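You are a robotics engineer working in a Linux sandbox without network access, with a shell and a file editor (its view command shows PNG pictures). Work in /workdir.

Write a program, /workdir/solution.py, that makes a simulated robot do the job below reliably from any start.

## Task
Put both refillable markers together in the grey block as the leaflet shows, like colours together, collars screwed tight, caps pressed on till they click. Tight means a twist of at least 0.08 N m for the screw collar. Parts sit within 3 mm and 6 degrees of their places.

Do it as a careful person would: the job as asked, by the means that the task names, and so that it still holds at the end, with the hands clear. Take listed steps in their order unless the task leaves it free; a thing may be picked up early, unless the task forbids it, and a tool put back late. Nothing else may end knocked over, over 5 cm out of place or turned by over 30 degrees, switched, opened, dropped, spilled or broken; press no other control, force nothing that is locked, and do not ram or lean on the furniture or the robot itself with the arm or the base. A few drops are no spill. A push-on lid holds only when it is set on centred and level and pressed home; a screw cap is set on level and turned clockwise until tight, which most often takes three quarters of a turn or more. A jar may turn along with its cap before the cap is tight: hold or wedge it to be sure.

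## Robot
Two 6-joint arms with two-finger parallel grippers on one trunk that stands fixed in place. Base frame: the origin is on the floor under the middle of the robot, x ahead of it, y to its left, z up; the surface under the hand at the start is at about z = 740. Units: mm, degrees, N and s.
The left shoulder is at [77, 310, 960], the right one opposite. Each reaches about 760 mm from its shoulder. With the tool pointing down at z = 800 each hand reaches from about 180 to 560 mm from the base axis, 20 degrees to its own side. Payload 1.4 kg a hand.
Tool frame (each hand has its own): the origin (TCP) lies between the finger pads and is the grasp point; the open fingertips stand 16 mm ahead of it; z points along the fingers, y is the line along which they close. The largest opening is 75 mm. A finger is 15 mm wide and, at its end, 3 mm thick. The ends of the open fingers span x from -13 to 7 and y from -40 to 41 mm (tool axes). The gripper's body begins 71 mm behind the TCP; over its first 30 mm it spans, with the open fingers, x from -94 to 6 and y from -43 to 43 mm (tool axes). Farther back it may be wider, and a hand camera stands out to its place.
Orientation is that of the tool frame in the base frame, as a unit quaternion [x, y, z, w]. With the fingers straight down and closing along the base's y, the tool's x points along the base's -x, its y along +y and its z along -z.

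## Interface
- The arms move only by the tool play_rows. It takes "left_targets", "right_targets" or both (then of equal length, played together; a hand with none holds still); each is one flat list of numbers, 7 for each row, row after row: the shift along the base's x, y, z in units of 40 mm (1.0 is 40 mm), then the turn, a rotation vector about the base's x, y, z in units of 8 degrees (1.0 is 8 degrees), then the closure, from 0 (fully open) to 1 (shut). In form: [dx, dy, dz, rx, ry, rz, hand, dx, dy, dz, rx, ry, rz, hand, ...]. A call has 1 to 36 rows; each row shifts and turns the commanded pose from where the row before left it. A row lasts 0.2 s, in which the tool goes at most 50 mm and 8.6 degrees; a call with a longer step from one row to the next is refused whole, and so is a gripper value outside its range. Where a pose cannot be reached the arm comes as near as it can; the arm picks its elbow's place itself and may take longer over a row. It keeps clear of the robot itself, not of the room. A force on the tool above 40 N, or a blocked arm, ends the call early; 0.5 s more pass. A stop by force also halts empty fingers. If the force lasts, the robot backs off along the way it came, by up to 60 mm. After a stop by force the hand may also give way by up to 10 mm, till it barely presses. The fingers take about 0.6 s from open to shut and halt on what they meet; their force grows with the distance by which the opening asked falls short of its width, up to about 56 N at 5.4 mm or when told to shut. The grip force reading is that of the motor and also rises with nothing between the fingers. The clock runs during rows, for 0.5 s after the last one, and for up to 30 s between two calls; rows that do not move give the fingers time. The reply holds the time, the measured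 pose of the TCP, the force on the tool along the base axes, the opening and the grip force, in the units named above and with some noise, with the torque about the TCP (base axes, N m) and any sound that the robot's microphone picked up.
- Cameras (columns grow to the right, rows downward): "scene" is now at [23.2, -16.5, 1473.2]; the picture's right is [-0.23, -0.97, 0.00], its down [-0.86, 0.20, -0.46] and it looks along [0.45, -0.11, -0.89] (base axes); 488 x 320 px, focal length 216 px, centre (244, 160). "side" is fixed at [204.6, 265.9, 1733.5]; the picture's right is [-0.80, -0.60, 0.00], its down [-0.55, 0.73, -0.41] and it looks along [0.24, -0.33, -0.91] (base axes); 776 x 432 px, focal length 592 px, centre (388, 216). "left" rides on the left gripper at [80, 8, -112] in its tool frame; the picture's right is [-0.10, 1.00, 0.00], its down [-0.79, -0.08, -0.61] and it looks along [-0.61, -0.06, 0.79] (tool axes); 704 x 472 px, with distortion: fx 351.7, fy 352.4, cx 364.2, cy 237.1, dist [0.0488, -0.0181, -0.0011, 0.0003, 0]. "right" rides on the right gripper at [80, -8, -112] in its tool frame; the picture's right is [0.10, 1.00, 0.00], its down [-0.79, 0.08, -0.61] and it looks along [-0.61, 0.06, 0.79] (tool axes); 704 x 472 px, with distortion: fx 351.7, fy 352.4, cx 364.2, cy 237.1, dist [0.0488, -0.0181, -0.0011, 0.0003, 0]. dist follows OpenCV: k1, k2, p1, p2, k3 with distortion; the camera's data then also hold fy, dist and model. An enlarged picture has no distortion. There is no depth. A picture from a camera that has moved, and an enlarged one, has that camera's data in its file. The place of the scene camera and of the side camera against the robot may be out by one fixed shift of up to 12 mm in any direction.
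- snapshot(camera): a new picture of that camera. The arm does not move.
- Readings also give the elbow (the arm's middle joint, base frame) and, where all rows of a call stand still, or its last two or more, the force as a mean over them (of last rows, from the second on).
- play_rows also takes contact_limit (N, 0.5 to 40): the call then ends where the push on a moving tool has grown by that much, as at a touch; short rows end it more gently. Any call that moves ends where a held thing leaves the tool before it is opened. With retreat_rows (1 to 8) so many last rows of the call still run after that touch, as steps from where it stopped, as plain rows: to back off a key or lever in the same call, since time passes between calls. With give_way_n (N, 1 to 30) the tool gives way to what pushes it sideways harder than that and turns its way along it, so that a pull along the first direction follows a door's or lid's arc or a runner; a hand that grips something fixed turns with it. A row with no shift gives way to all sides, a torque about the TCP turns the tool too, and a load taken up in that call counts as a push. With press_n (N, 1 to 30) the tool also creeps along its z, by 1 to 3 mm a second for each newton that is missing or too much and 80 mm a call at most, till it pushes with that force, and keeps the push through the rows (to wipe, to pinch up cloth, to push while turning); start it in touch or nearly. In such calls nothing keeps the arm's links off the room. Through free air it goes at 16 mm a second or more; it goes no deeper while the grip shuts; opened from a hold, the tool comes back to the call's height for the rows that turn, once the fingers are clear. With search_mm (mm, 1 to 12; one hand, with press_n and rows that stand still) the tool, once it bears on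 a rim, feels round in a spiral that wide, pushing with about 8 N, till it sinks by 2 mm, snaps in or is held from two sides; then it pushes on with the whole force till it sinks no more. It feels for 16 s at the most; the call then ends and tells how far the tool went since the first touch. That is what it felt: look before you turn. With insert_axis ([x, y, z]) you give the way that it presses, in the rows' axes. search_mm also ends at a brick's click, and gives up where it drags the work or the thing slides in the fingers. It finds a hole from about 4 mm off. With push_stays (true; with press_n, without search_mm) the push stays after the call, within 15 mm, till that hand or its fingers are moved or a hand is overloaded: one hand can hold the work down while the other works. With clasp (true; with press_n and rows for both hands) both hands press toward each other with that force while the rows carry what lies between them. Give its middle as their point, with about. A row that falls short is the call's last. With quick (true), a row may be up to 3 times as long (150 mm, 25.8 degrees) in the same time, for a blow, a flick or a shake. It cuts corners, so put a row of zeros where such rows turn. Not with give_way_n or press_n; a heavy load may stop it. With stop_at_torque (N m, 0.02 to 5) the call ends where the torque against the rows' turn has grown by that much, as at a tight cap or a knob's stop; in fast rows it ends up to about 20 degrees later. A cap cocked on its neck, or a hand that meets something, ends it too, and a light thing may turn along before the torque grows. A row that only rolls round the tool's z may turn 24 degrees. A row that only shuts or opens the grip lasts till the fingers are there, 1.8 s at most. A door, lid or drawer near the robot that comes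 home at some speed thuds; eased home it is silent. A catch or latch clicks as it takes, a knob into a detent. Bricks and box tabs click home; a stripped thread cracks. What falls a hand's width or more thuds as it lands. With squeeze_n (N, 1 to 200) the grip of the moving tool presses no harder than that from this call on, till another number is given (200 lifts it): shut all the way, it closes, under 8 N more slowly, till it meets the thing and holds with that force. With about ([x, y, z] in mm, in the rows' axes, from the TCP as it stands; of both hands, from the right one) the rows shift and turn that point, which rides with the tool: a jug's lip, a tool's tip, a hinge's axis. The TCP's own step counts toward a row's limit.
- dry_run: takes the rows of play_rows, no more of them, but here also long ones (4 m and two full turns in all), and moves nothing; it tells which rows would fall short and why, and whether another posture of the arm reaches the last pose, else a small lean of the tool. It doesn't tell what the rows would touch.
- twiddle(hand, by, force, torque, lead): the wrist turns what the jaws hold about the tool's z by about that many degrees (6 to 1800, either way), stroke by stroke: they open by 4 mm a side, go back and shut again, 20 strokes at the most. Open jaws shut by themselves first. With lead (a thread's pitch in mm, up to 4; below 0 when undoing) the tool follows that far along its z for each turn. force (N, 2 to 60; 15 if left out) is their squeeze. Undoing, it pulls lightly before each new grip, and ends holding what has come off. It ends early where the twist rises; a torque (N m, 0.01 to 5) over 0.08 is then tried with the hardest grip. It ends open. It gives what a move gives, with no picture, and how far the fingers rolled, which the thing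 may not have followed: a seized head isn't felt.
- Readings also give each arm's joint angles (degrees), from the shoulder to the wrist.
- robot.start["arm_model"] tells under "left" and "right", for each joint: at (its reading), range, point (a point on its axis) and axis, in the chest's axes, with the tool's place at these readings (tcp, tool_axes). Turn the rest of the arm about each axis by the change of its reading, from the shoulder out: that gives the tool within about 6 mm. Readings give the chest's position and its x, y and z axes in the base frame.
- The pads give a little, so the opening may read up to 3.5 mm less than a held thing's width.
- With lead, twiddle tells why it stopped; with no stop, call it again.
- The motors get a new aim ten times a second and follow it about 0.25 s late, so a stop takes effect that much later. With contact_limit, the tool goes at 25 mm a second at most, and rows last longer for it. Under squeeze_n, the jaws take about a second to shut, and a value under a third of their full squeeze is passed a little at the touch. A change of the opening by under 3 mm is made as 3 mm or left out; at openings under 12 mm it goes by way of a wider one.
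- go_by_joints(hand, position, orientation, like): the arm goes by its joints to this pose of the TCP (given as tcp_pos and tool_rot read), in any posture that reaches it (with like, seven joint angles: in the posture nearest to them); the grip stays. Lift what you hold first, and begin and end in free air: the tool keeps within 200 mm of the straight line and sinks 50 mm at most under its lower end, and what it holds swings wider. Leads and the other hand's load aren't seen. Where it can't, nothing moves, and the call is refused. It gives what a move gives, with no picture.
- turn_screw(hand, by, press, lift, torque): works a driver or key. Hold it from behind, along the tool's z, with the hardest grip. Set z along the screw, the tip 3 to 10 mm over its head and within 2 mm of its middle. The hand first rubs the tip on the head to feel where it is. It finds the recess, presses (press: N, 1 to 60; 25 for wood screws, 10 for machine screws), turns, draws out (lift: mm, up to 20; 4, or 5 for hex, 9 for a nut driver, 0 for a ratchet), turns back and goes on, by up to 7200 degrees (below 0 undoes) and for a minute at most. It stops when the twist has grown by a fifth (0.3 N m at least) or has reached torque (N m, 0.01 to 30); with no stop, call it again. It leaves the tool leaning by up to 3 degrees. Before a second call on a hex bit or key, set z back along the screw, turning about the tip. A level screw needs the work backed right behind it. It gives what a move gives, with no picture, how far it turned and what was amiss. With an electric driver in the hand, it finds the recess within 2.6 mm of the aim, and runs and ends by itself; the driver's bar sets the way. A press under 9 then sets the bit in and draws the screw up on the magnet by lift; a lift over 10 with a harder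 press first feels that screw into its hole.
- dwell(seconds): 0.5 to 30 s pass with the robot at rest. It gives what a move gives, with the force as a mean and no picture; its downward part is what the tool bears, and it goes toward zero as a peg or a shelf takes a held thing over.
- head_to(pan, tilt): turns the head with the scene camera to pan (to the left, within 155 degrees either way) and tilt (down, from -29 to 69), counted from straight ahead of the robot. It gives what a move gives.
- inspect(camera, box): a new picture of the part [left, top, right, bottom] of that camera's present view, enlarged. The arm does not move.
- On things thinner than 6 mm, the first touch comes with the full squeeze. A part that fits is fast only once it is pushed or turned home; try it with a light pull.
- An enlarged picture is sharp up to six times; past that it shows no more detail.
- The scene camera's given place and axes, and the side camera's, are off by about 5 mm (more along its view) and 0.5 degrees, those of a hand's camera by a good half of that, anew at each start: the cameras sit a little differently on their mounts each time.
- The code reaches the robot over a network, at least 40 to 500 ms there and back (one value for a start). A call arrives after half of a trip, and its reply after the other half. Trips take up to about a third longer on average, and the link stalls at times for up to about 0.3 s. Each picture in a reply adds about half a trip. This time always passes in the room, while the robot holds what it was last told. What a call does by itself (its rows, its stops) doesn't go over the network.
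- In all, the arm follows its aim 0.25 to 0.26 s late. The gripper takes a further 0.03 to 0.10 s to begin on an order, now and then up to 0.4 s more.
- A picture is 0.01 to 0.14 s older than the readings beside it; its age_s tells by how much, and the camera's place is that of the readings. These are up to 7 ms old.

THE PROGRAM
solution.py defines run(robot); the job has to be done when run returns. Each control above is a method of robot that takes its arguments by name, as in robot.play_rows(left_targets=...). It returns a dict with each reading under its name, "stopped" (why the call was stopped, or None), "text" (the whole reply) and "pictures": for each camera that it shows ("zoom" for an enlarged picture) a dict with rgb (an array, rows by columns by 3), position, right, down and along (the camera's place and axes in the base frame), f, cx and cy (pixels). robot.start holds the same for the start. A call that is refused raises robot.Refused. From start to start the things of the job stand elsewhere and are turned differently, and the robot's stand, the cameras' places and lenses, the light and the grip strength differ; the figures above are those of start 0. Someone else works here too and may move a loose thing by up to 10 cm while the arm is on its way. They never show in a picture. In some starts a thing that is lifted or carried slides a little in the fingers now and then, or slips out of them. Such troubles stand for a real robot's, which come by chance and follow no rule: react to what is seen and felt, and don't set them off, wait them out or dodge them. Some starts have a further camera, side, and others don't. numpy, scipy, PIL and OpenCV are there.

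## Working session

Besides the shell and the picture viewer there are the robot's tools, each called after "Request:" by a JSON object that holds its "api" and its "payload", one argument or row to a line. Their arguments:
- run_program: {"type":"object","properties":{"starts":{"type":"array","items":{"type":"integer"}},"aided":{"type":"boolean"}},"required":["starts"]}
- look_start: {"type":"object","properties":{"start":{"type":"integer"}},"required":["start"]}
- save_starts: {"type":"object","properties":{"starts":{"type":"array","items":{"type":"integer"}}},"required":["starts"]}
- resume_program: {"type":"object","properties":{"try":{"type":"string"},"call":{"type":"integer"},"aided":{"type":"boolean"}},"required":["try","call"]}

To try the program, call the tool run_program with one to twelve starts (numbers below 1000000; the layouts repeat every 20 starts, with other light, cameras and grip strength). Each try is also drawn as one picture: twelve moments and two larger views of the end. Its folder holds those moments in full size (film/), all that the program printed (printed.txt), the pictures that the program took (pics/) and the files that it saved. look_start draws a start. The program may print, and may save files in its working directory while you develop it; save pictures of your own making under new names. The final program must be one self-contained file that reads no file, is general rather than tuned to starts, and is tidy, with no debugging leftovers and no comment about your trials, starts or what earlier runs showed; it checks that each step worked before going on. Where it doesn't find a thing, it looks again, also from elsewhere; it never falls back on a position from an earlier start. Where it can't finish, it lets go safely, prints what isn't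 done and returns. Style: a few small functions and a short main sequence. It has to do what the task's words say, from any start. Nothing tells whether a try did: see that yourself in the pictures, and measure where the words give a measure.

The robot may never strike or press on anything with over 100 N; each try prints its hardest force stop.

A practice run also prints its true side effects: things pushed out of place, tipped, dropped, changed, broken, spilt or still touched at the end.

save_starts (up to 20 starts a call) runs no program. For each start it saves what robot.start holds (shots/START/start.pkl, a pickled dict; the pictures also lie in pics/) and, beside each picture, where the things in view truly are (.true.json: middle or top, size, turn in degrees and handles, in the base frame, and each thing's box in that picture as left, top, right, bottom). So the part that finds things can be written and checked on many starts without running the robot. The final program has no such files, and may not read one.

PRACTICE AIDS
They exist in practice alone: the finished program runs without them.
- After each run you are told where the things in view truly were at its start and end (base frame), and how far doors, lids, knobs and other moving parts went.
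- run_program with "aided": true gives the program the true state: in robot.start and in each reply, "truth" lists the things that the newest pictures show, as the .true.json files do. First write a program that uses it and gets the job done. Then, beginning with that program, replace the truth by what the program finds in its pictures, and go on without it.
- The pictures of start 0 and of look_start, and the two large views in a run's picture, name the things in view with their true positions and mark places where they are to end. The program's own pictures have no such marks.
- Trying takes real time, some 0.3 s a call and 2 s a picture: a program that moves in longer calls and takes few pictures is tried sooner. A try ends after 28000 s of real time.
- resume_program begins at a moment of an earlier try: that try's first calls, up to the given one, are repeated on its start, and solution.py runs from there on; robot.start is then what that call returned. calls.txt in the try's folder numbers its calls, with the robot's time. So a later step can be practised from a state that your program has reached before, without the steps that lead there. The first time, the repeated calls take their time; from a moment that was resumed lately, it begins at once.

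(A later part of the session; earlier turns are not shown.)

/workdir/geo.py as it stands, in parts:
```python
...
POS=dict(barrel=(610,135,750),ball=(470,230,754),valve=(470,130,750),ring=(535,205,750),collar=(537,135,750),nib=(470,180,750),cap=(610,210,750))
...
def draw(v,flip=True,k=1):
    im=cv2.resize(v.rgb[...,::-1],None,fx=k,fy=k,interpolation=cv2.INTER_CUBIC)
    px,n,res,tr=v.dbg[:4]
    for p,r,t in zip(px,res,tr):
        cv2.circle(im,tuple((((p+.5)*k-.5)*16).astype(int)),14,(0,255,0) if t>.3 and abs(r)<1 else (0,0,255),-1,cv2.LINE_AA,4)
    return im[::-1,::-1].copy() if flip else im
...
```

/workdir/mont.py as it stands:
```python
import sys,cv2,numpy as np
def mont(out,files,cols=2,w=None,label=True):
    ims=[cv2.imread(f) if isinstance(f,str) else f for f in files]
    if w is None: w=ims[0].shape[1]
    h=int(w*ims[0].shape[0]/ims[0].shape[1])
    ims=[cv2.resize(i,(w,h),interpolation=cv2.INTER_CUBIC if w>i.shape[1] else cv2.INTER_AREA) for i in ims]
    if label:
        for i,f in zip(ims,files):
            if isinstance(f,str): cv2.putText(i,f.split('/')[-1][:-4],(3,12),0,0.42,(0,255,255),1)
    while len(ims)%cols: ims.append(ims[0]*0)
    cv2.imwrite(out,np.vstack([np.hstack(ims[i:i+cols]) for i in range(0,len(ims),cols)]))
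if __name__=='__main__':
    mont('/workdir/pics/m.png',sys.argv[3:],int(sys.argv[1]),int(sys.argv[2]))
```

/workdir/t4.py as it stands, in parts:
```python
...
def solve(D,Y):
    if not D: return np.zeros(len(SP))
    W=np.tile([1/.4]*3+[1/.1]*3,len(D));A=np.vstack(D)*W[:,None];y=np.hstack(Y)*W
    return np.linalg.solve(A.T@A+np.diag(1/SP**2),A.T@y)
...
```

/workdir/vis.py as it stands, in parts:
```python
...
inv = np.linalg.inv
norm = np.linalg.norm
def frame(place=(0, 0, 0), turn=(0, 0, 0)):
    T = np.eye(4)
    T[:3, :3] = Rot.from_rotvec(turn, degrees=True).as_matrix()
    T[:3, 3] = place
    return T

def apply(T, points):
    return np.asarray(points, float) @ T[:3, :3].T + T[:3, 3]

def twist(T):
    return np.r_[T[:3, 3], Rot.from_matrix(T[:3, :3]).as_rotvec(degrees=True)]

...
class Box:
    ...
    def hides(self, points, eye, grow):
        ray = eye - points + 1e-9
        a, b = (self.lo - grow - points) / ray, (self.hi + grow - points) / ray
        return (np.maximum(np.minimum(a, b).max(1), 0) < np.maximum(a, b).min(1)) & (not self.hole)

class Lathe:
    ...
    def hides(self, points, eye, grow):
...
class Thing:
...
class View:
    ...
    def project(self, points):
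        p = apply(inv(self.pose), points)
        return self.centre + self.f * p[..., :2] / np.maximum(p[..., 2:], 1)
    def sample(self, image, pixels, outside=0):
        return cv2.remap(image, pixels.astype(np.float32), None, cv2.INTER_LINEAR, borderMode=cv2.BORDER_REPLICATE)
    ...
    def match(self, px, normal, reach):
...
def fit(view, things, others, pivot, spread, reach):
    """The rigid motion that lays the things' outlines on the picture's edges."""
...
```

View /workdir/pics/m.png

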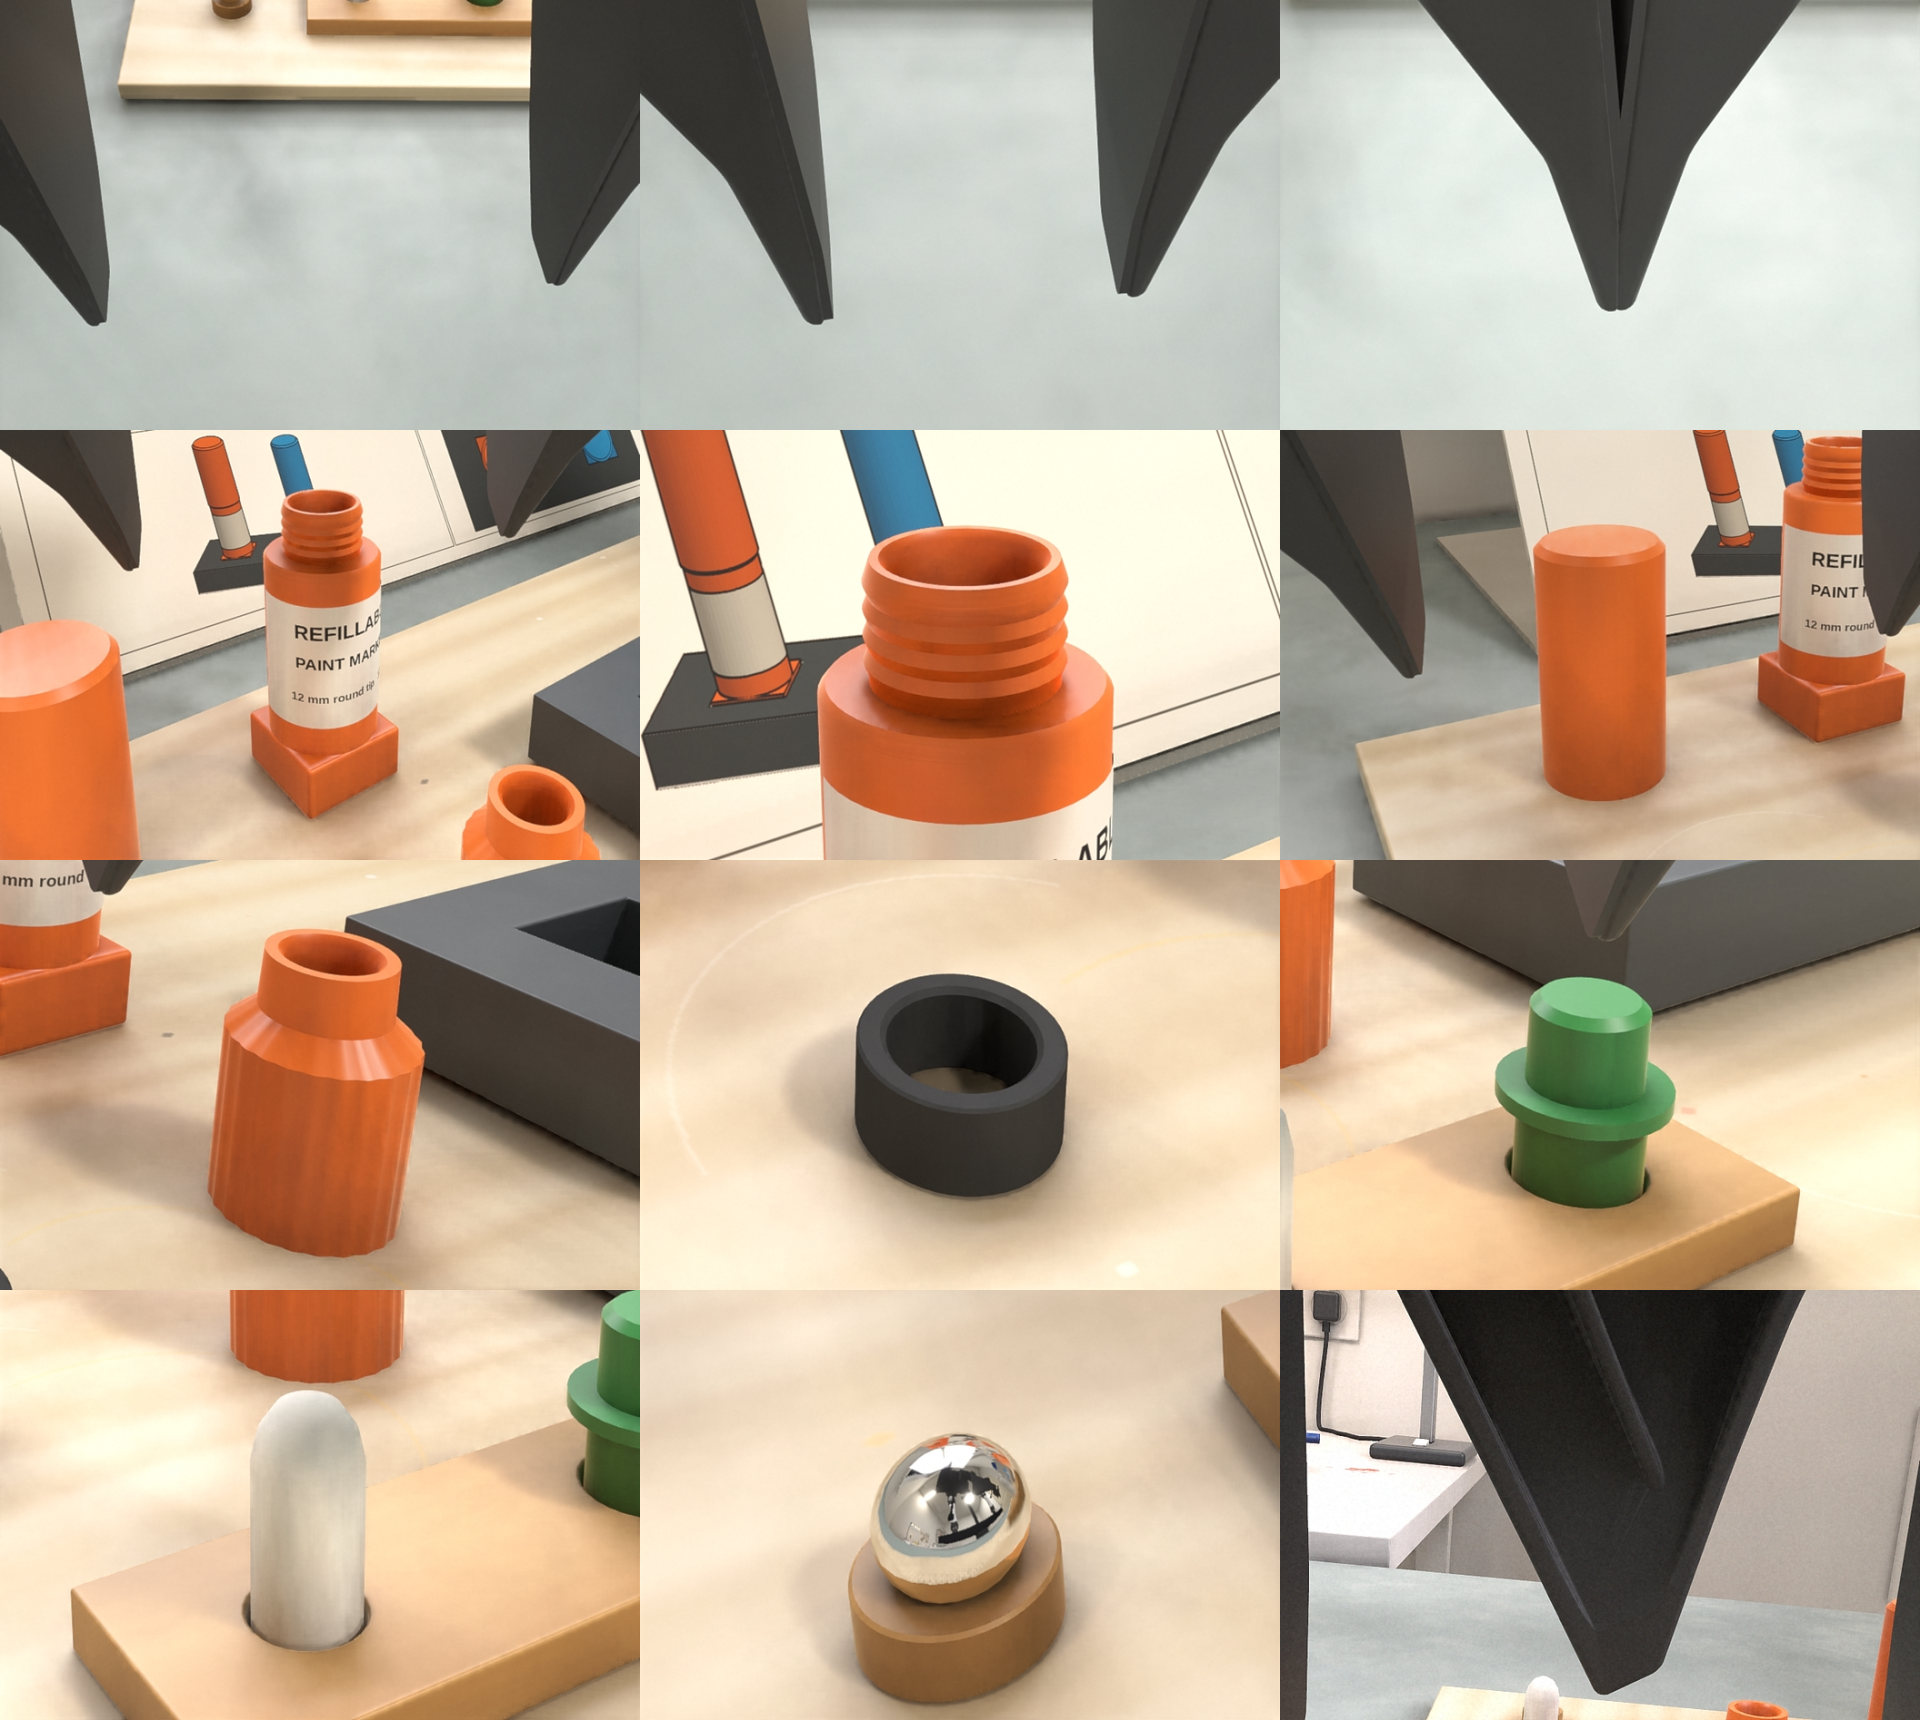

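```bash
cd /workdir; cat > shape.py <<'E'
import pickle,sys,time
from geo import *
from mont import mont
np.set_printoptions(suppress=True,precision=2,linewidth=200)
def shapefit(v,pose,prof,circles,g0,reach=25,sp=(3,3,.01,.01,.01),others=(),gs=1.):
    names=list(g0);g=np.array([g0[k] for k in names],float);g00=g.copy()
    th=Thing('x',[Lathe(prof(**g0))],pose)
    M,q=fit(v,[th],others,pose,list(sp)+[.01],reach);th.pose=M@th.pose
    for window in (12,8,6,5,4,3,3,2):
        kw=dict(zip(names,g));th.solids=[Lathe(prof(**kw))]
        eye=apply(inv(th.pose),v.pose[:3,3]);re,be=np.hypot(*eye[:2]),np.arctan2(eye[1],eye[0])
        def pts(g,x):
            kw=dict(zip(names,g));out=[];a=np.linspace(0,2*np.pi,90,endpoint=False)
            at=lambda r,a,h:np.stack([r*np.cos(a+be),r*np.sin(a+be),h+0*a],-1)
            for r,z in circles(**kw): out.append((at(r,a,z),at(1,a+np.pi/2,0)))
            p=prof(**kw);p0=prof(**g0)
            for (r0,z0),(r1,z1),(a0,b0),(a1,b1) in zip(p,p[1:],p0,p0[1:]):
                if b1-b0>.7 and abs(a1-a0)<1.3*(b1-b0):
                    for a in np.arccos(np.clip((r0*(z1-z0)+(r1-r0)*(eye[2]-z0))/(re*(z1-z0)),-1,1))*np.array([-1,1]):
                        A,B=at(r0,a,z0),at(r1,a,z1);t=np.linspace(.15,.85,int(2*(b1-b0))+1)[:,None];out.append((A+t*(B-A),(B-A)+0*t))
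            P,T=map(np.vstack,zip(*out));F=th.pose@frame(x[:3],np.r_[x[3:],0]);return apply(F,P),T@F[:3,:3].T
        P,T=pts(g,np.zeros(5));px=v.project(P);k=~th.hides(P,v.pose[:3,3],-.08)&(v.sample(v.blind,px[None])[0]==0)
        for o in others: k&=~o.hides(P,v.pose[:3,3],.5)
        al=v.project(P+.01*T)-px;al/=norm(al,axis=1,keepdims=True);n=(al[:,::-1]*[1,-1])[k];px=px[k]
        off,tr=v.match(px,n,window)
        J=np.stack([((v.project(pts(g+d[5:],d[:5])[0][k])-px)*n).sum(1)/.01 for d in .01*np.eye(5+len(g))],1)
        st=np.zeros(J.shape[1]);pr=np.r_[1/np.square(sp),np.ones(len(g))*gs]
        for sc in (1,.5,.3,.2,.2):
            w=tr/(1+((off-J@st)/(sc*window))**2)**2;st=np.linalg.solve((J.T*w)@J+np.diag(pr*10),(J.T*w)@off)
        g+=st[5:];th.pose=th.pose@frame(st[:3],np.r_[st[3:5],0]);v.dbg=(px+n*(J@st)[:,None],n,off-J@st,tr)
    print(twist(inv(pose)@th.pose),dict(zip(names,g.round(2).tolist())));return draw(v)
if __name__=='__main__':
  V=pickle.load(open('views5.pkl','rb'));ims=[]
  P=lambda k:frame(POS[k]);sp=(.02,.02,.02,.01,.01)
  def go(i,k,prof,circ,g0):
    d=np.array(POS[k])-V[i].pose[:3,3];print(k,end=' ')
    ims.append(shapefit(V[i],frame(POS[k],[0,0,np.degrees(np.arctan2(d[1],d[0]))]),eval('lambda %s:%s'%(','.join(g0),prof)),eval('lambda %s:%s'%(','.join(g0),circ)),g0,sp=(.01,3,3,.01,.01)))
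  go(6,'barrel','[(R,16),(R,zs),(9.5,zs+2),(9.5,73),(rt,z3),(9.5,z3+1.4),(rt,z3+3),(9.5,z3+4.4),(rt,z1-3),(9.5,z1-1.5),(rt,z1),(ro,84)]','[(R,zs),(R,zl),(rt,z1),(rt,z3),(ro,84),(ri,84)]',dict(R=16,zs=68,zl=58,z3=73.2,z1=82.3,rt=11,ro=10,ri=9))
  go(8,'cap','[(R,0),(R,z),(r,h)]','[(R,0),(R,z),(r,h)]',dict(R=17,z=63,r=15,h=65))
  go(9,'collar','[(R,0),(R,z),(r,z2),(r,h)]','[(R,0),(R,z),(r,z2),(r,h),(ri,h)]',dict(R=13.8,z=30,r=9,z2=34,h=42,ri=7))
  go(10,'ring','[(R,0),(R,z),(r,h)]','[(R,0),(R,z),(r,h),(ri,h),(rj,zj)]',dict(R=10.5,z=9.5,r=10,h=10,ri=8.2,rj=7.5,zj=9.3))
  go(12,'valve','[(b,9),(b,z0),(R,z0),(R,z1),(r,z1),(r,z2),(t,31)]','[(R,z0),(R,z1),(r,z1),(r,z2),(t,31)]',dict(b=8,z0=18,z1=20,R=10.5,r=7,z2=30,t=6))
  go(13,'nib','[(R,9),(R,25),(a,27),(b,29),(c,31),(d,32.3),(1,33)]','[(d,32.3),(1,33)]',dict(R=6,a=5.8,b=5.2,c=4,d=2.6))
  go(14,'ball','[(R,-4),(R,z),(r,h)]+[(B*np.sin(a),6-B*np.cos(a)) for a in np.linspace(1,3.04,12)]','[(R,-4),(R,z),(r,h)]+[(B*np.sin(a),6-B*np.cos(a)) for a in [2.35]]',dict(R=8,z=2,r=7.5,h=2.5,B=6))
  mont('pics/m.png',ims,3,640)
E
python3 shape.py
```

```text
barrel [-0.    0.68  0.44 -0.    0.   -0.  ] {'R': 16.18, 'zs': 67.67, 'zl': 55.36, 'z3': 72.57, 'z1': 81.35, 'rt': 11.03, 'ro': 9.73, 'ri': 9.73}
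cap [ 0.    0.23  0.05 -0.   -0.    0.  ] {'R': 16.72, 'z': 63.08, 'r': 14.97, 'h': 65.11}
collar [ 0.    0.17  0.01 -0.    0.    0.  ] {'R': 13.71, 'z': 29.03, 'r': 9.27, 'z2': 32.86, 'h': 42.05, 'ri': 7.34}
ring [ 0.    0.25  0.25 -0.    0.    0.  ] {'R': 10.42, 'z': 9.47, 'r': 10.11, 'h': 9.8, 'ri': 8.08, 'rj': 7.5, 'zj': 9.3}
valve [ 0.    0.13  0.21  0.   -0.   -0.  ] {'b': 7.75, 'z0': 17.88, 'z1': 19.94, 'R': 10.5, 'r': 7.02, 'z2': 29.77, 't': 5.81}
nib [-0.    0.23  0.7  -0.   -0.   -0.  ] {'R': 6.03, 'a': 5.7, 'b': 5.23, 'c': 3.93, 'd': 2.51}
ball [-0.    0.35  0.06  0.    0.   -0.  ] {'R': 8.03, 'z': 1.84, 'r': 7.72, 'h': 2.16, 'B': 6.08}
```

View /workdir/pics/m.png

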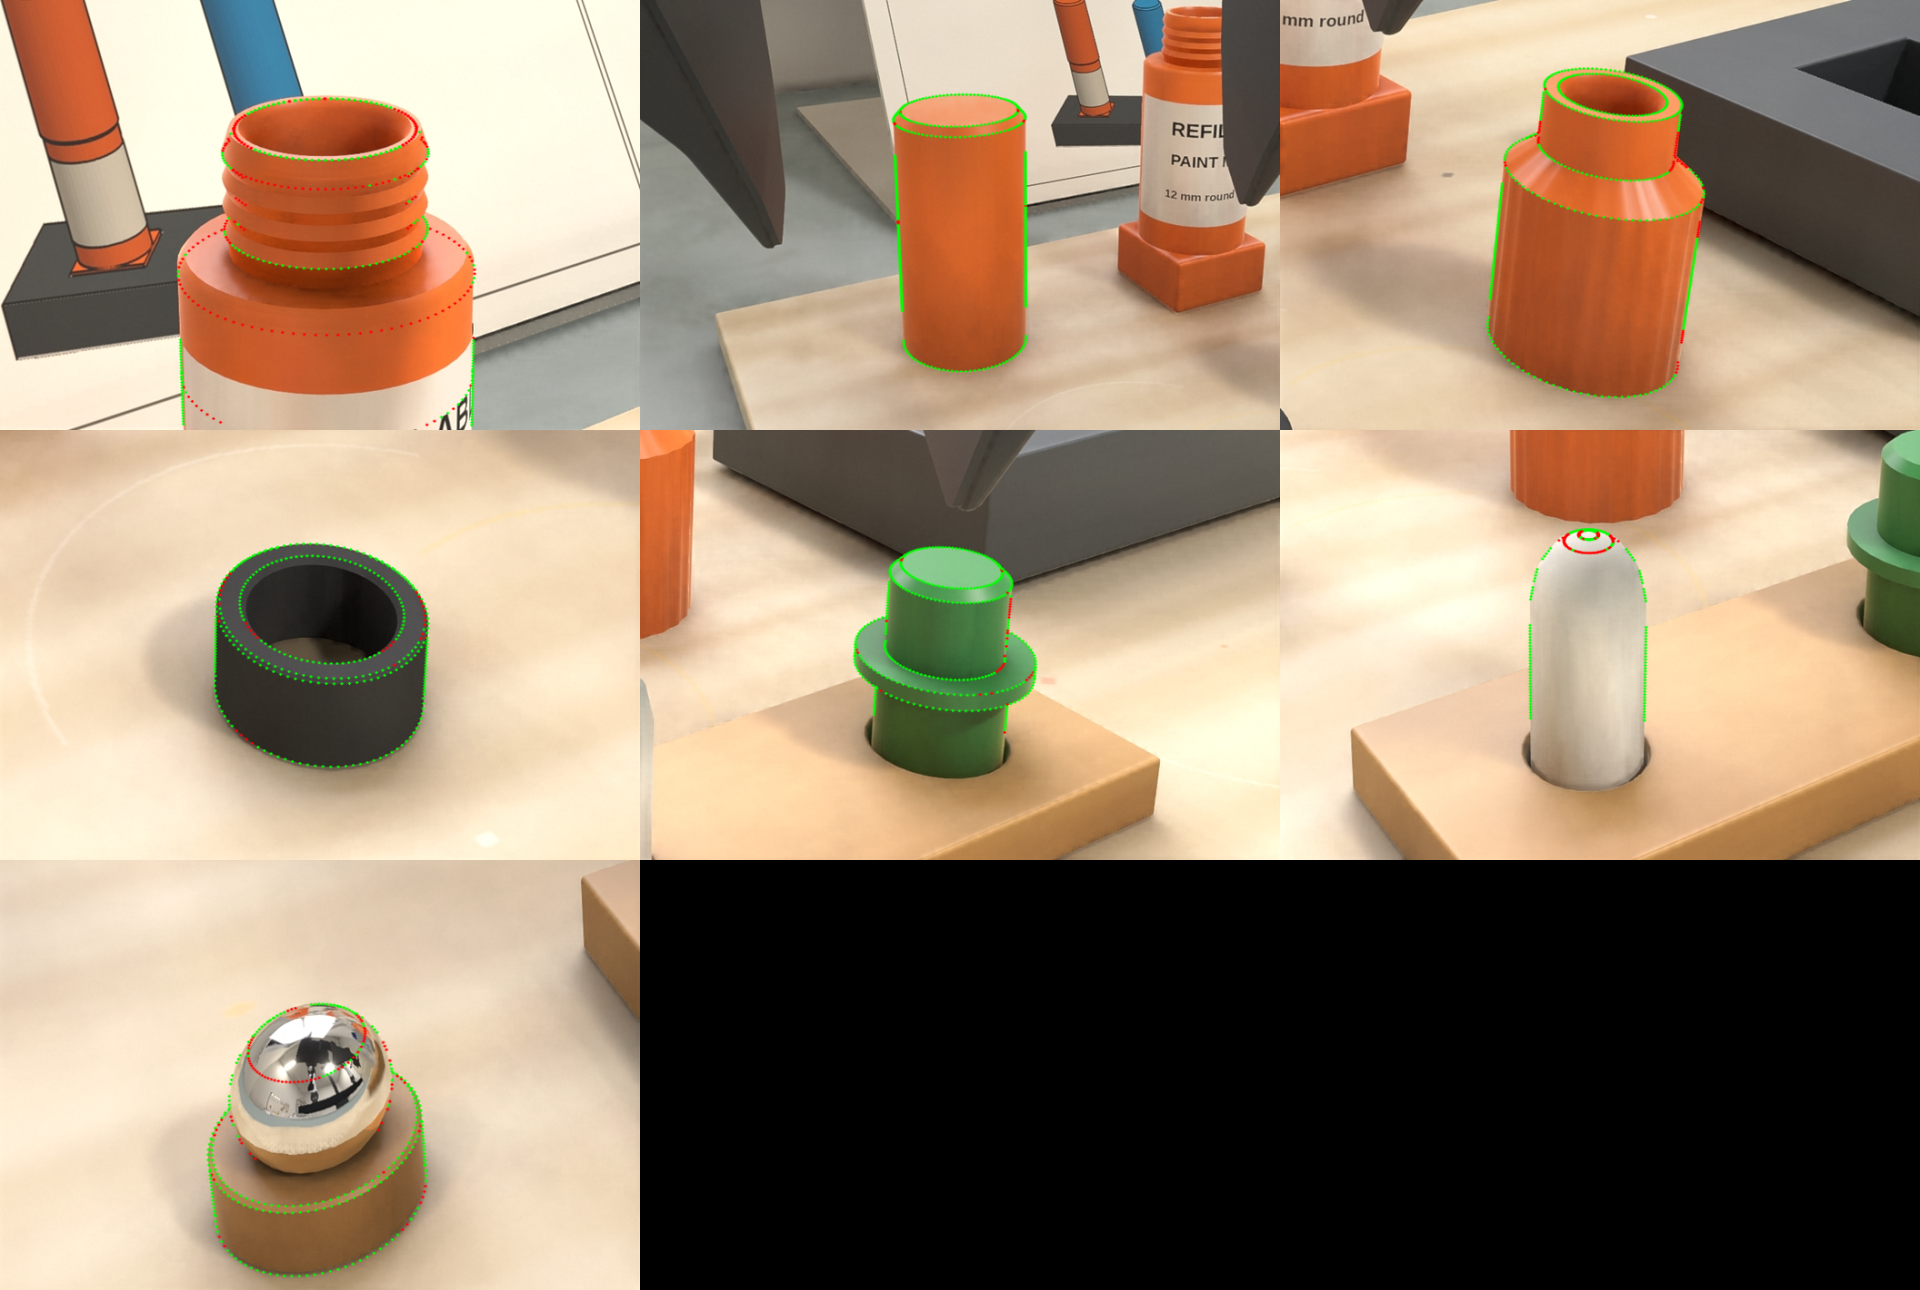

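```bash
cd /workdir; cat > t8.py <<'E'
from shape import *
V=pickle.load(open('views5.pkl','rb'));ims=[]
for a,b in ((4,5),(4,6),(7,8),(7,9),(7,10),(11,12),(11,13),(16,17)):
    w,z=V[a],V[b];k=z.f/w.f
    A=np.array([[k,0,z.centre[0]-k*w.centre[0]],[0,k,z.centre[1]-k*w.centre[1]]])
    g=cv2.GaussianBlur(z.smooth.mean(2),(0,0),k);sz=w.rgb.shape[1::-1]
    d=cv2.warpAffine(g,A,sz,flags=cv2.WARP_INVERSE_MAP|1);m=cv2.erode(cv2.warpAffine(np.ones_like(g),A,sz,flags=16).astype(np.uint8),np.ones((9,9)))
    print(round(k,2),cv2.findTransformECC(w.smooth.mean(2),d,np.eye(2,3,dtype=np.float32),0,(3,50,1e-6),m,1)[1][:,2])
def go(i,k,prof,circ,g0):
    d=np.array(POS[k])-V[i].pose[:3,3];print(k,end=' ')
    ims.append(shapefit(V[i],frame(POS[k],[0,0,np.degrees(np.arctan2(d[1],d[0]))]),eval('lambda %s:%s'%(','.join(g0),prof)),eval('lambda %s:%s'%(','.join(g0),circ)),g0,sp=(.01,3,3,.01,.01)))
for i in (5,6): go(i,'barrel','[(R,16),(R,zs),(9.5,zs+3),(9.5,71.5),(rt,z3),(9.8,z3+1.4),(rt,z3+2.8),(9.8,z3+4.2),(rt,z1-2.8),(9.8,z1-1.4),(rt,z1),(ro,84)]','[(R,zs),(R,zl),(R,zm),(rt,z1),(rt,z3),(ro,84),(ri,84)]',dict(R=16,zs=69,zl=61,zm=23,z3=73.2,z1=81.7,rt=11,ro=10.1,ri=9))
# fingers
import json
mount=frame([80,8,-112]);rd=V[0].rd
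T=frame(rd['left_tcp_pos']);T[:3,:3]=Rot.from_quat(rd['left_tool_rot']).as_matrix();print(inv(T)@V[0].read)
for i,op in ((0,75),(1,30),(2,0)):
    v=V[i];C=inv(T)@V[0].read;g=v.rgb.mean(2);print(v.rd['left_opening'])
    for c in cv2.findContours((g<125).astype(np.uint8),0,1)[0]:
        if cv2.contourArea(c)<5000: continue
        c=cv2.approxPolyDP(c,.9,True)[:,0];d=np.c_[(c-v.centre)/v.f,np.ones(len(c))]@C[:3,:3].T
        s=np.sign(c[:,0].mean()-350);P=C[:3,3]+d*((s*op/2-C[1,3])/d[:,1:2]);Q=C[:3,3]+d*((7-C[0,3])/d[:,0:1])
        if i<2: print(op,s,'inner plane',P[:,[0,2]].round(1).tolist())
        print('   x=7 plane',Q[:,[1,2]].round(1).tolist())
v=V[17];Tl=V[15].pose@inv(inv(T)@V[0].read);C=inv(Tl)@v.pose
for c in cv2.findContours((v.rgb.max(2)<90).astype(np.uint8),0,1)[0]:
    if cv2.contourArea(c)<50000: continue
    c=cv2.approxPolyDP(c,1.5,True)[:,0];d=np.c_[(c-v.centre)/v.f,np.ones(len(c))]@C[:3,:3].T
    print((C[:3,3]+d*((-16-C[1,3])/d[:,1:2]))[:,[0,2]].round(1).tolist())
mont('pics/m.png',ims,2,700)
E
python3 t8.py
```

```text
2.11 [-0.06 -0.11]
5.29 [-0.08 -0.22]
2.67 [-0.03 -0.22]
4.06 [ 0.07 -0.21]
5.34 [-0.11 -0.23]
4.62 [-0.   -0.54]
4.6 [-0.05 -0.5 ]
3.45 [-0.09 -0.27]
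barrel [-0.    0.72  0.79  0.   -0.   -0.  ] {'R': 16.2, 'zs': 70.34, 'zl': 60.74, 'zm': 24.26, 'z3': 72.24, 'z1': 80.98, 'rt': 10.96, 'ro': 10.39, 'ri': 9.08}
barrel [-0.    0.69  0.68 -0.    0.   -0.  ] {'R': 16.18, 'zs': 68.97, 'zl': 60.75, 'zm': 23.0, 'z3': 72.34, 'z1': 81.06, 'rt': 11.05, 'ro': 10.28, 'ri': 9.19}
[[  -0.1    -0.79   -0.61   80.04]
 [   1.     -0.08   -0.06    7.44]
 [  -0.     -0.61    0.79 -111.34]
 [   0.      0.      0.      1.  ]]
75.0
75 -1.0 inner plane [[19.7, -31.1], [5.0, -47.2], [-26.0, -22.2], [-23.9, -19.6], [-24.4, -18.7], [-24.9, -18.5], [-84.4, 32.0], [-85.4, 32.5], [-93.6, 39.8], [-94.7, 40.4], [-518.6, 398.4], [-521.6, 417.3], [-489.3, 390.2], [-141.6, 86.2], [-139.9, 85.2], [-132.4, 78.2], [-130.8, 77.2], [-49.7, 6.2], [-49.1, 5.8], [-23.4, -16.7], [-23.2, -17.1], [-22.7, -17.3], [-19.5, -13.3], [-19.8, -12.8], [-17.4, -9.8], [-17.0, -7.8], [-101.8, 78.3], [-103.1, 79.2], [-102.1, 77.8], [-94.3, 69.5], [-118.9, 94.4], [-120.4, 95.5], [-124.6, 100.2], [-130.8, 106.0], [-183.4, 159.0], [-185.7, 161.9], [-188.3, 164.0], [-644.6, 624.7], [-768.3, 744.0], [-680.0, 653.8], [-719.9, 690.3], [-791.6, 763.7], [-1384.6, 1340.4], [272.9, -296.8], [272.4, -301.5], [269.9, -300.6], [271.6, -303.2], [271.2, -304.8], [276.0, -311.5], [277.7, -312.8], [301.5, -338.6], [305.2, -341.9], [562.6, -612.0], [715.9, -775.3], [732.0, -790.7], [1629.7, -1732.6], [1725.9, -1829.9], [1814.2, -1926.1], [18248.9, -19087.6], [-89687.9, 93874.5], [-711.6, 714.9], [-264.3, 250.6], [-260.0, 247.0], [-256.1, 242.1], [-230.3, 216.0], [-220.5, 205.2], [-217.2, 202.4], [-214.3, 198.7], [-202.4, 187.0], [-197.0, 180.8], [-194.1, 178.4], [-104.0, 84.7], [-103.0, 83.2], [-100.4, 81.0], [-45.9, 24.2], [-45.4, 23.4], [-44.7, 23.0], [-16.5, -6.3], [-16.3, -6.8], [-15.8, -7.0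], [-6.4, 4.1], [-5.9, 3.8], [-1.0, 9.2], [8.3, 9.4], [9.5, 8.6], [10.4, 6.9], [11.7, 5.7], [13.2, 3.0], [13.8, 0.6], [18.8, -27.1]]
   x=7 plane [[-47.0, -14.1], [-36.3, -48.9], [-23.5, -49.9], [-24.1, -46.9], [-24.0, -46.6], [-23.8, -46.7], [-12.5, -47.7], [-12.4, -47.8], [-11.5, -47.8], [-11.3, -47.9], [2.0, -49.2], [2.0, -47.2], [1.7, -47.0], [-7.4, -46.2], [-7.5, -46.1], [-8.0, -46.2], [-8.1, -46.0], [-17.9, -45.2], [-18.0, -45.0], [-24.3, -44.5], [-24.4, -44.6], [-24.5, -44.5], [-25.5, -39.4], [-25.4, -39.3], [-26.2, -35.3], [-26.4, -33.4], [-10.6, -35.2], [-10.5, -35.4], [-10.6, -35.5], [-11.4, -35.6], [-9.1, -35.8], [-8.9, -36.0], [-8.6, -35.9], [-8.1, -36.1], [-5.0, -36.4], [-4.9, -36.2], [-4.8, -36.4], [2.9, -37.2], [3.6, -37.7], [3.1, -37.8], [3.3, -38.1], [3.7, -38.0], [5.2, -38.9], [24.5, -41.1], [24.5, -39.1], [24.7, -38.5], [24.6, -38.2], [24.6, -37.4], [24.2, -36.7], [24.0, -36.9], [22.3, -36.4], [22.0, -36.5], [14.2, -35.6], [12.6, -35.1], [12.5, -35.2], [9.6, -34.9], [9.4, -35.1], [9.3, -34.9], [7.6, -35.1], [7.4, -34.9], [3.3, -35.1], [-2.1, -34.6], [-2.2, -34.4], [-2.3, -34.5], [-3.1, -34.3], [-3.5, -34.4], [-3.6, -34.2], [-3.7, -34.4], [-4.2, -34.2], [-4.4, -34.3], [-4.5, -34.1], [-10.4, -33.5], [-10.5, -33.7], [-10.7, -33.5], [-18.6, -32.7], [-18.7, -32.9], [-18.9, -32.7], [-26.6, -31.9], [-26.6, -32.1], [-26.8, -31.9], [-30.5, -13.7], [-30.7, -13.5], [-33.1, -2.7], [-38.3, 11.6], [-39.1, 12.9], [-39.7, 12.7], [-40.6, 13.7], [-41.7, 13.6], [-42.1, 12.2], [-46.1, -10.9]]
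75 1.0 inner plane [[9.3, 10.2], [7.8, 11.9], [5.5, 15.6], [-0.9, 15.3], [-1.5, 16.0], [-4.0, 15.2], [-4.6, 15.9], [-19.8, -1.0], [-20.7, -4.2], [-23.4, -7.2], [-26.1, -13.6], [-31.9, -23.4], [-2.1, -47.4], [22.6, -36.3], [20.5, -30.2], [12.7, 3.3], [11.8, 5.6]]
   x=7 plane [[38.5, 14.1], [37.8, 13.3], [36.9, 13.1], [34.6, 3.0], [34.4, 2.8], [33.6, -1.4], [33.4, -1.6], [29.4, -30.6], [29.2, -33.7], [28.7, -37.8], [28.1, -44.1], [27.1, -53.9], [34.2, -54.5], [45.7, -16.0], [44.3, -11.8], [40.0, 12.9], [39.6, 13.9]]
30.5
30 -1.0 inner plane [[18.8, -6.7], [19.6, -9.0], [28.2, -41.4], [29.7, -45.3], [33.6, -54.4], [30.8, -57.9], [-13.3, -12.1], [-13.6, -11.4], [-14.1, -11.2], [-178.2, 159.6], [-184.4, 167.2], [-190.7, 173.4], [-190.8, 173.8], [-175.4, 157.7], [-172.5, 155.5], [-169.7, 152.2], [-161.7, 144.1], [-159.1, 140.7], [-154.1, 136.2], [-151.7, 133.0], [-142.4, 124.0], [-140.3, 121.1], [-138.1, 119.4], [-131.9, 112.7], [-113.5, 93.7], [-110.3, 89.8], [-104.0, 83.4], [-102.5, 81.6], [-101.0, 80.5], [-98.1, 77.1], [-95.3, 74.4], [-96.7, 76.0], [-95.3, 74.4], [-91.2, 70.3], [-88.7, 67.2], [-83.7, 62.4], [-81.4, 59.5], [-79.0, 57.5], [-77.9, 55.9], [-76.7, 55.1], [-73.6, 51.4], [-71.4, 49.4], [-72.4, 50.6], [-71.4, 49.4], [-70.3, 48.5], [-69.4, 47.2], [-64.5, 42.3], [-58.2, 35.5], [-57.3, 34.8], [-51.6, 28.7], [-50.8, 28.0], [-49.3, 26.2], [-47.8, 24.8], [-47.1, 23.9], [-45.6, 22.5], [-42.1, 18.7], [-35.7, 12.1], [-35.1, 11.4], [-34.5, 10.9], [-33.9, 10.1], [-32.1, 8.4], [-31.1, 7.0], [-28.8, 4.9], [-25.2, 0.9], [-24.1, 0.1], [-23.7, -0.6], [-20.8, -3.5], [-18.1, -6.5], [-17.7, -6.9], [-14.3, -10.5], [-13.8, -10.7], [-13.6, -11.4], [-13.1, -11.7], [-9.0, -5.9], [-8.6, -6.2], [-5.3, -2.1], [-4.9, -2.4], [-3.8, -0.3], [-3.4, -0.7], [-3.7, -0.2], [-2.1, 0.7], [1.4, 5.1], [11.7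, 4.9], [12.0, 4.5], [14.5, 0.3], [15.7, -1.1], [17.7, -4.4]]
   x=7 plane [[-19.3, 13.5], [-19.7, 12.4], [-24.2, -12.9], [-25.1, -15.6], [-27.8, -21.9], [-25.9, -32.1], [-10.1, -33.7], [-10.1, -33.4], [-10.0, -33.6], [1.1, -34.7], [1.2, -34.4], [1.4, -34.5], [1.4, -34.4], [1.0, -34.4], [1.0, -34.2], [0.9, -34.3], [0.7, -34.1], [0.6, -34.3], [0.4, -34.1], [0.4, -34.3], [0.1, -34.1], [0.0, -34.3], [-0.1, -34.1], [-0.3, -34.2], [-1.0, -34.0], [-1.2, -34.2], [-1.5, -34.0], [-1.5, -34.1], [-1.6, -33.9], [-1.8, -34.1], [-1.9, -34.0], [-1.8, -33.9], [-1.9, -34.0], [-2.1, -33.9], [-2.3, -34.1], [-2.6, -33.8], [-2.7, -34.0], [-2.9, -33.8], [-2.9, -34.0], [-3.0, -33.8], [-3.2, -34.0], [-3.4, -33.8], [-3.3, -33.7], [-3.4, -33.8], [-3.5, -33.7], [-3.5, -33.8], [-3.9, -33.7], [-4.4, -33.7], [-4.5, -33.6], [-5.0, -33.7], [-5.1, -33.6], [-5.2, -33.6], [-5.4, -33.5], [-5.5, -33.6], [-5.6, -33.5], [-6.0, -33.6], [-6.7, -33.4], [-6.8, -33.5], [-6.9, -33.4], [-6.9, -33.5], [-7.2, -33.3], [-7.3, -33.5], [-7.6, -33.3], [-8.1, -33.5], [-8.3, -33.2], [-8.4, -33.3], [-8.8, -33.2], [-9.3, -33.3], [-9.3, -33.2], [-9.9, -33.3], [-10.0, -33.1], [-10.1, -33.4], [-10.2, -33.3], [-11.0, -24.8], [-11.1, -24.7], [-11.8, -17.8], [-11.9, -17.7], [-12.1, -14.7], [-12.2, -14.5], [-12.1, -14.4], [-12.5, -11.7], [-13.4, -3.3], [-16.5, 12.8], [-16.7, 13.0], [-17.6, 13.0], [-18.0, 13.8], [-18.9, 14.0]]
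30 1.0 inner plane [[1.5, 22.6], [-10.5, 21.2], [-11.5, 16.4], [-13.0, 18.3], [-14.1, 13.5], [-22.5, 6.6], [-23.6, -3.3], [-28.3, 1.4], [-40.3, 13.7], [-45.8, 19.7], [-48.4, 22.1], [-50.3, 24.2], [-52.8, 26.7], [-67.7, 42.4], [-102.8, 78.9], [-110.9, 87.8], [-127.3, 104.4], [-202.0, 182.9], [-284.2, 267.9], [-456.8, 449.4], [-1147.9, 1170.5], [-1336.8, 1371.8], [-1722.2, 1770.3], [-2216.3, 2289.7], [-3306.4, 3425.1], [1075.9, -1152.4], [968.9, -1041.8], [469.6, -519.1], [434.7, -483.1], [314.2, -356.4], [329.5, -372.3], [336.9, -379.3], [940.9, -1007.6], [1040.6, -1110.0], [1374.7, -1458.9], [1613.3, -1704.9], [-183336.0, 190689.5], [-1868.9, 1912.5], [-1016.7, 1028.8], [-890.5, 896.1], [-123.6, 99.7], [-118.9, 94.6], [-99.5, 75.0], [-88.7, 63.2], [-84.8, 59.3], [-61.2, 34.6], [-56.0, 29.4], [-51.7, 24.7], [49.2, -80.1], [52.5, -79.3], [43.5, -62.9], [42.5, -60.9], [25.8, -19.5], [23.7, -15.0], [20.5, -9.0], [15.0, 0.4], [11.2, 6.1]]
   x=7 plane [[14.5, 13.1], [13.5, -4.4], [13.5, -9.5], [13.4, -9.6], [13.3, -14.5], [12.8, -27.3], [12.8, -35.2], [12.5, -35.4], [12.0, -35.4], [11.8, -35.3], [11.7, -35.5], [11.7, -35.4], [11.6, -35.5], [11.2, -35.3], [10.5, -35.4], [10.3, -35.1], [10.1, -35.3], [9.4, -35.1], [9.0, -35.3], [8.5, -35.1], [7.9, -35.1], [7.8, -34.9], [7.7, -35.1], [7.7, -35.0], [7.6, -35.1], [6.9, -35.0], [6.8, -34.9], [6.0, -34.9], [5.9, -34.8], [5.1, -34.9], [5.2, -34.9], [5.3, -35.1], [6.8, -35.3], [6.9, -35.4], [7.0, -35.3], [7.1, -35.4], [7.4, -35.4], [7.7, -35.5], [7.9, -35.4], [8.0, -35.5], [10.2, -35.6], [10.2, -35.7], [10.5, -35.6], [10.7, -35.8], [10.8, -35.7], [11.3, -35.9], [11.5, -35.8], [11.6, -35.9], [25.4, -37.3], [27.5, -26.4], [22.5, -14.6], [22.1, -13.2], [17.6, 12.4], [17.2, 13.4], [16.7, 14.1], [15.9, 14.2], [15.5, 13.3]]
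0.0
   x=7 plane [[-15.8, -33.1], [14.9, -36.2], [7.4, -18.7], [5.7, -14.2], [3.9, -5.1], [3.9, -4.1], [3.0, 0.0], [1.1, 11.7], [0.4, 13.5], [-0.1, 14.0], [-0.8, 14.1], [-1.0, 13.7], [-1.8, 14.1], [-2.5, 13.6], [-2.9, 12.9], [-7.7, -13.6], [-8.6, -16.1], [-14.9, -31.2]]
[[-2.5, 12.6], [-4.0, 12.1], [-29.8, -15.0], [-46.8, -31.7], [-51.1, -35.2], [9.2, -62.6], [8.4, 11.2], [7.8, 12.2], [6.7, 12.7]]
```

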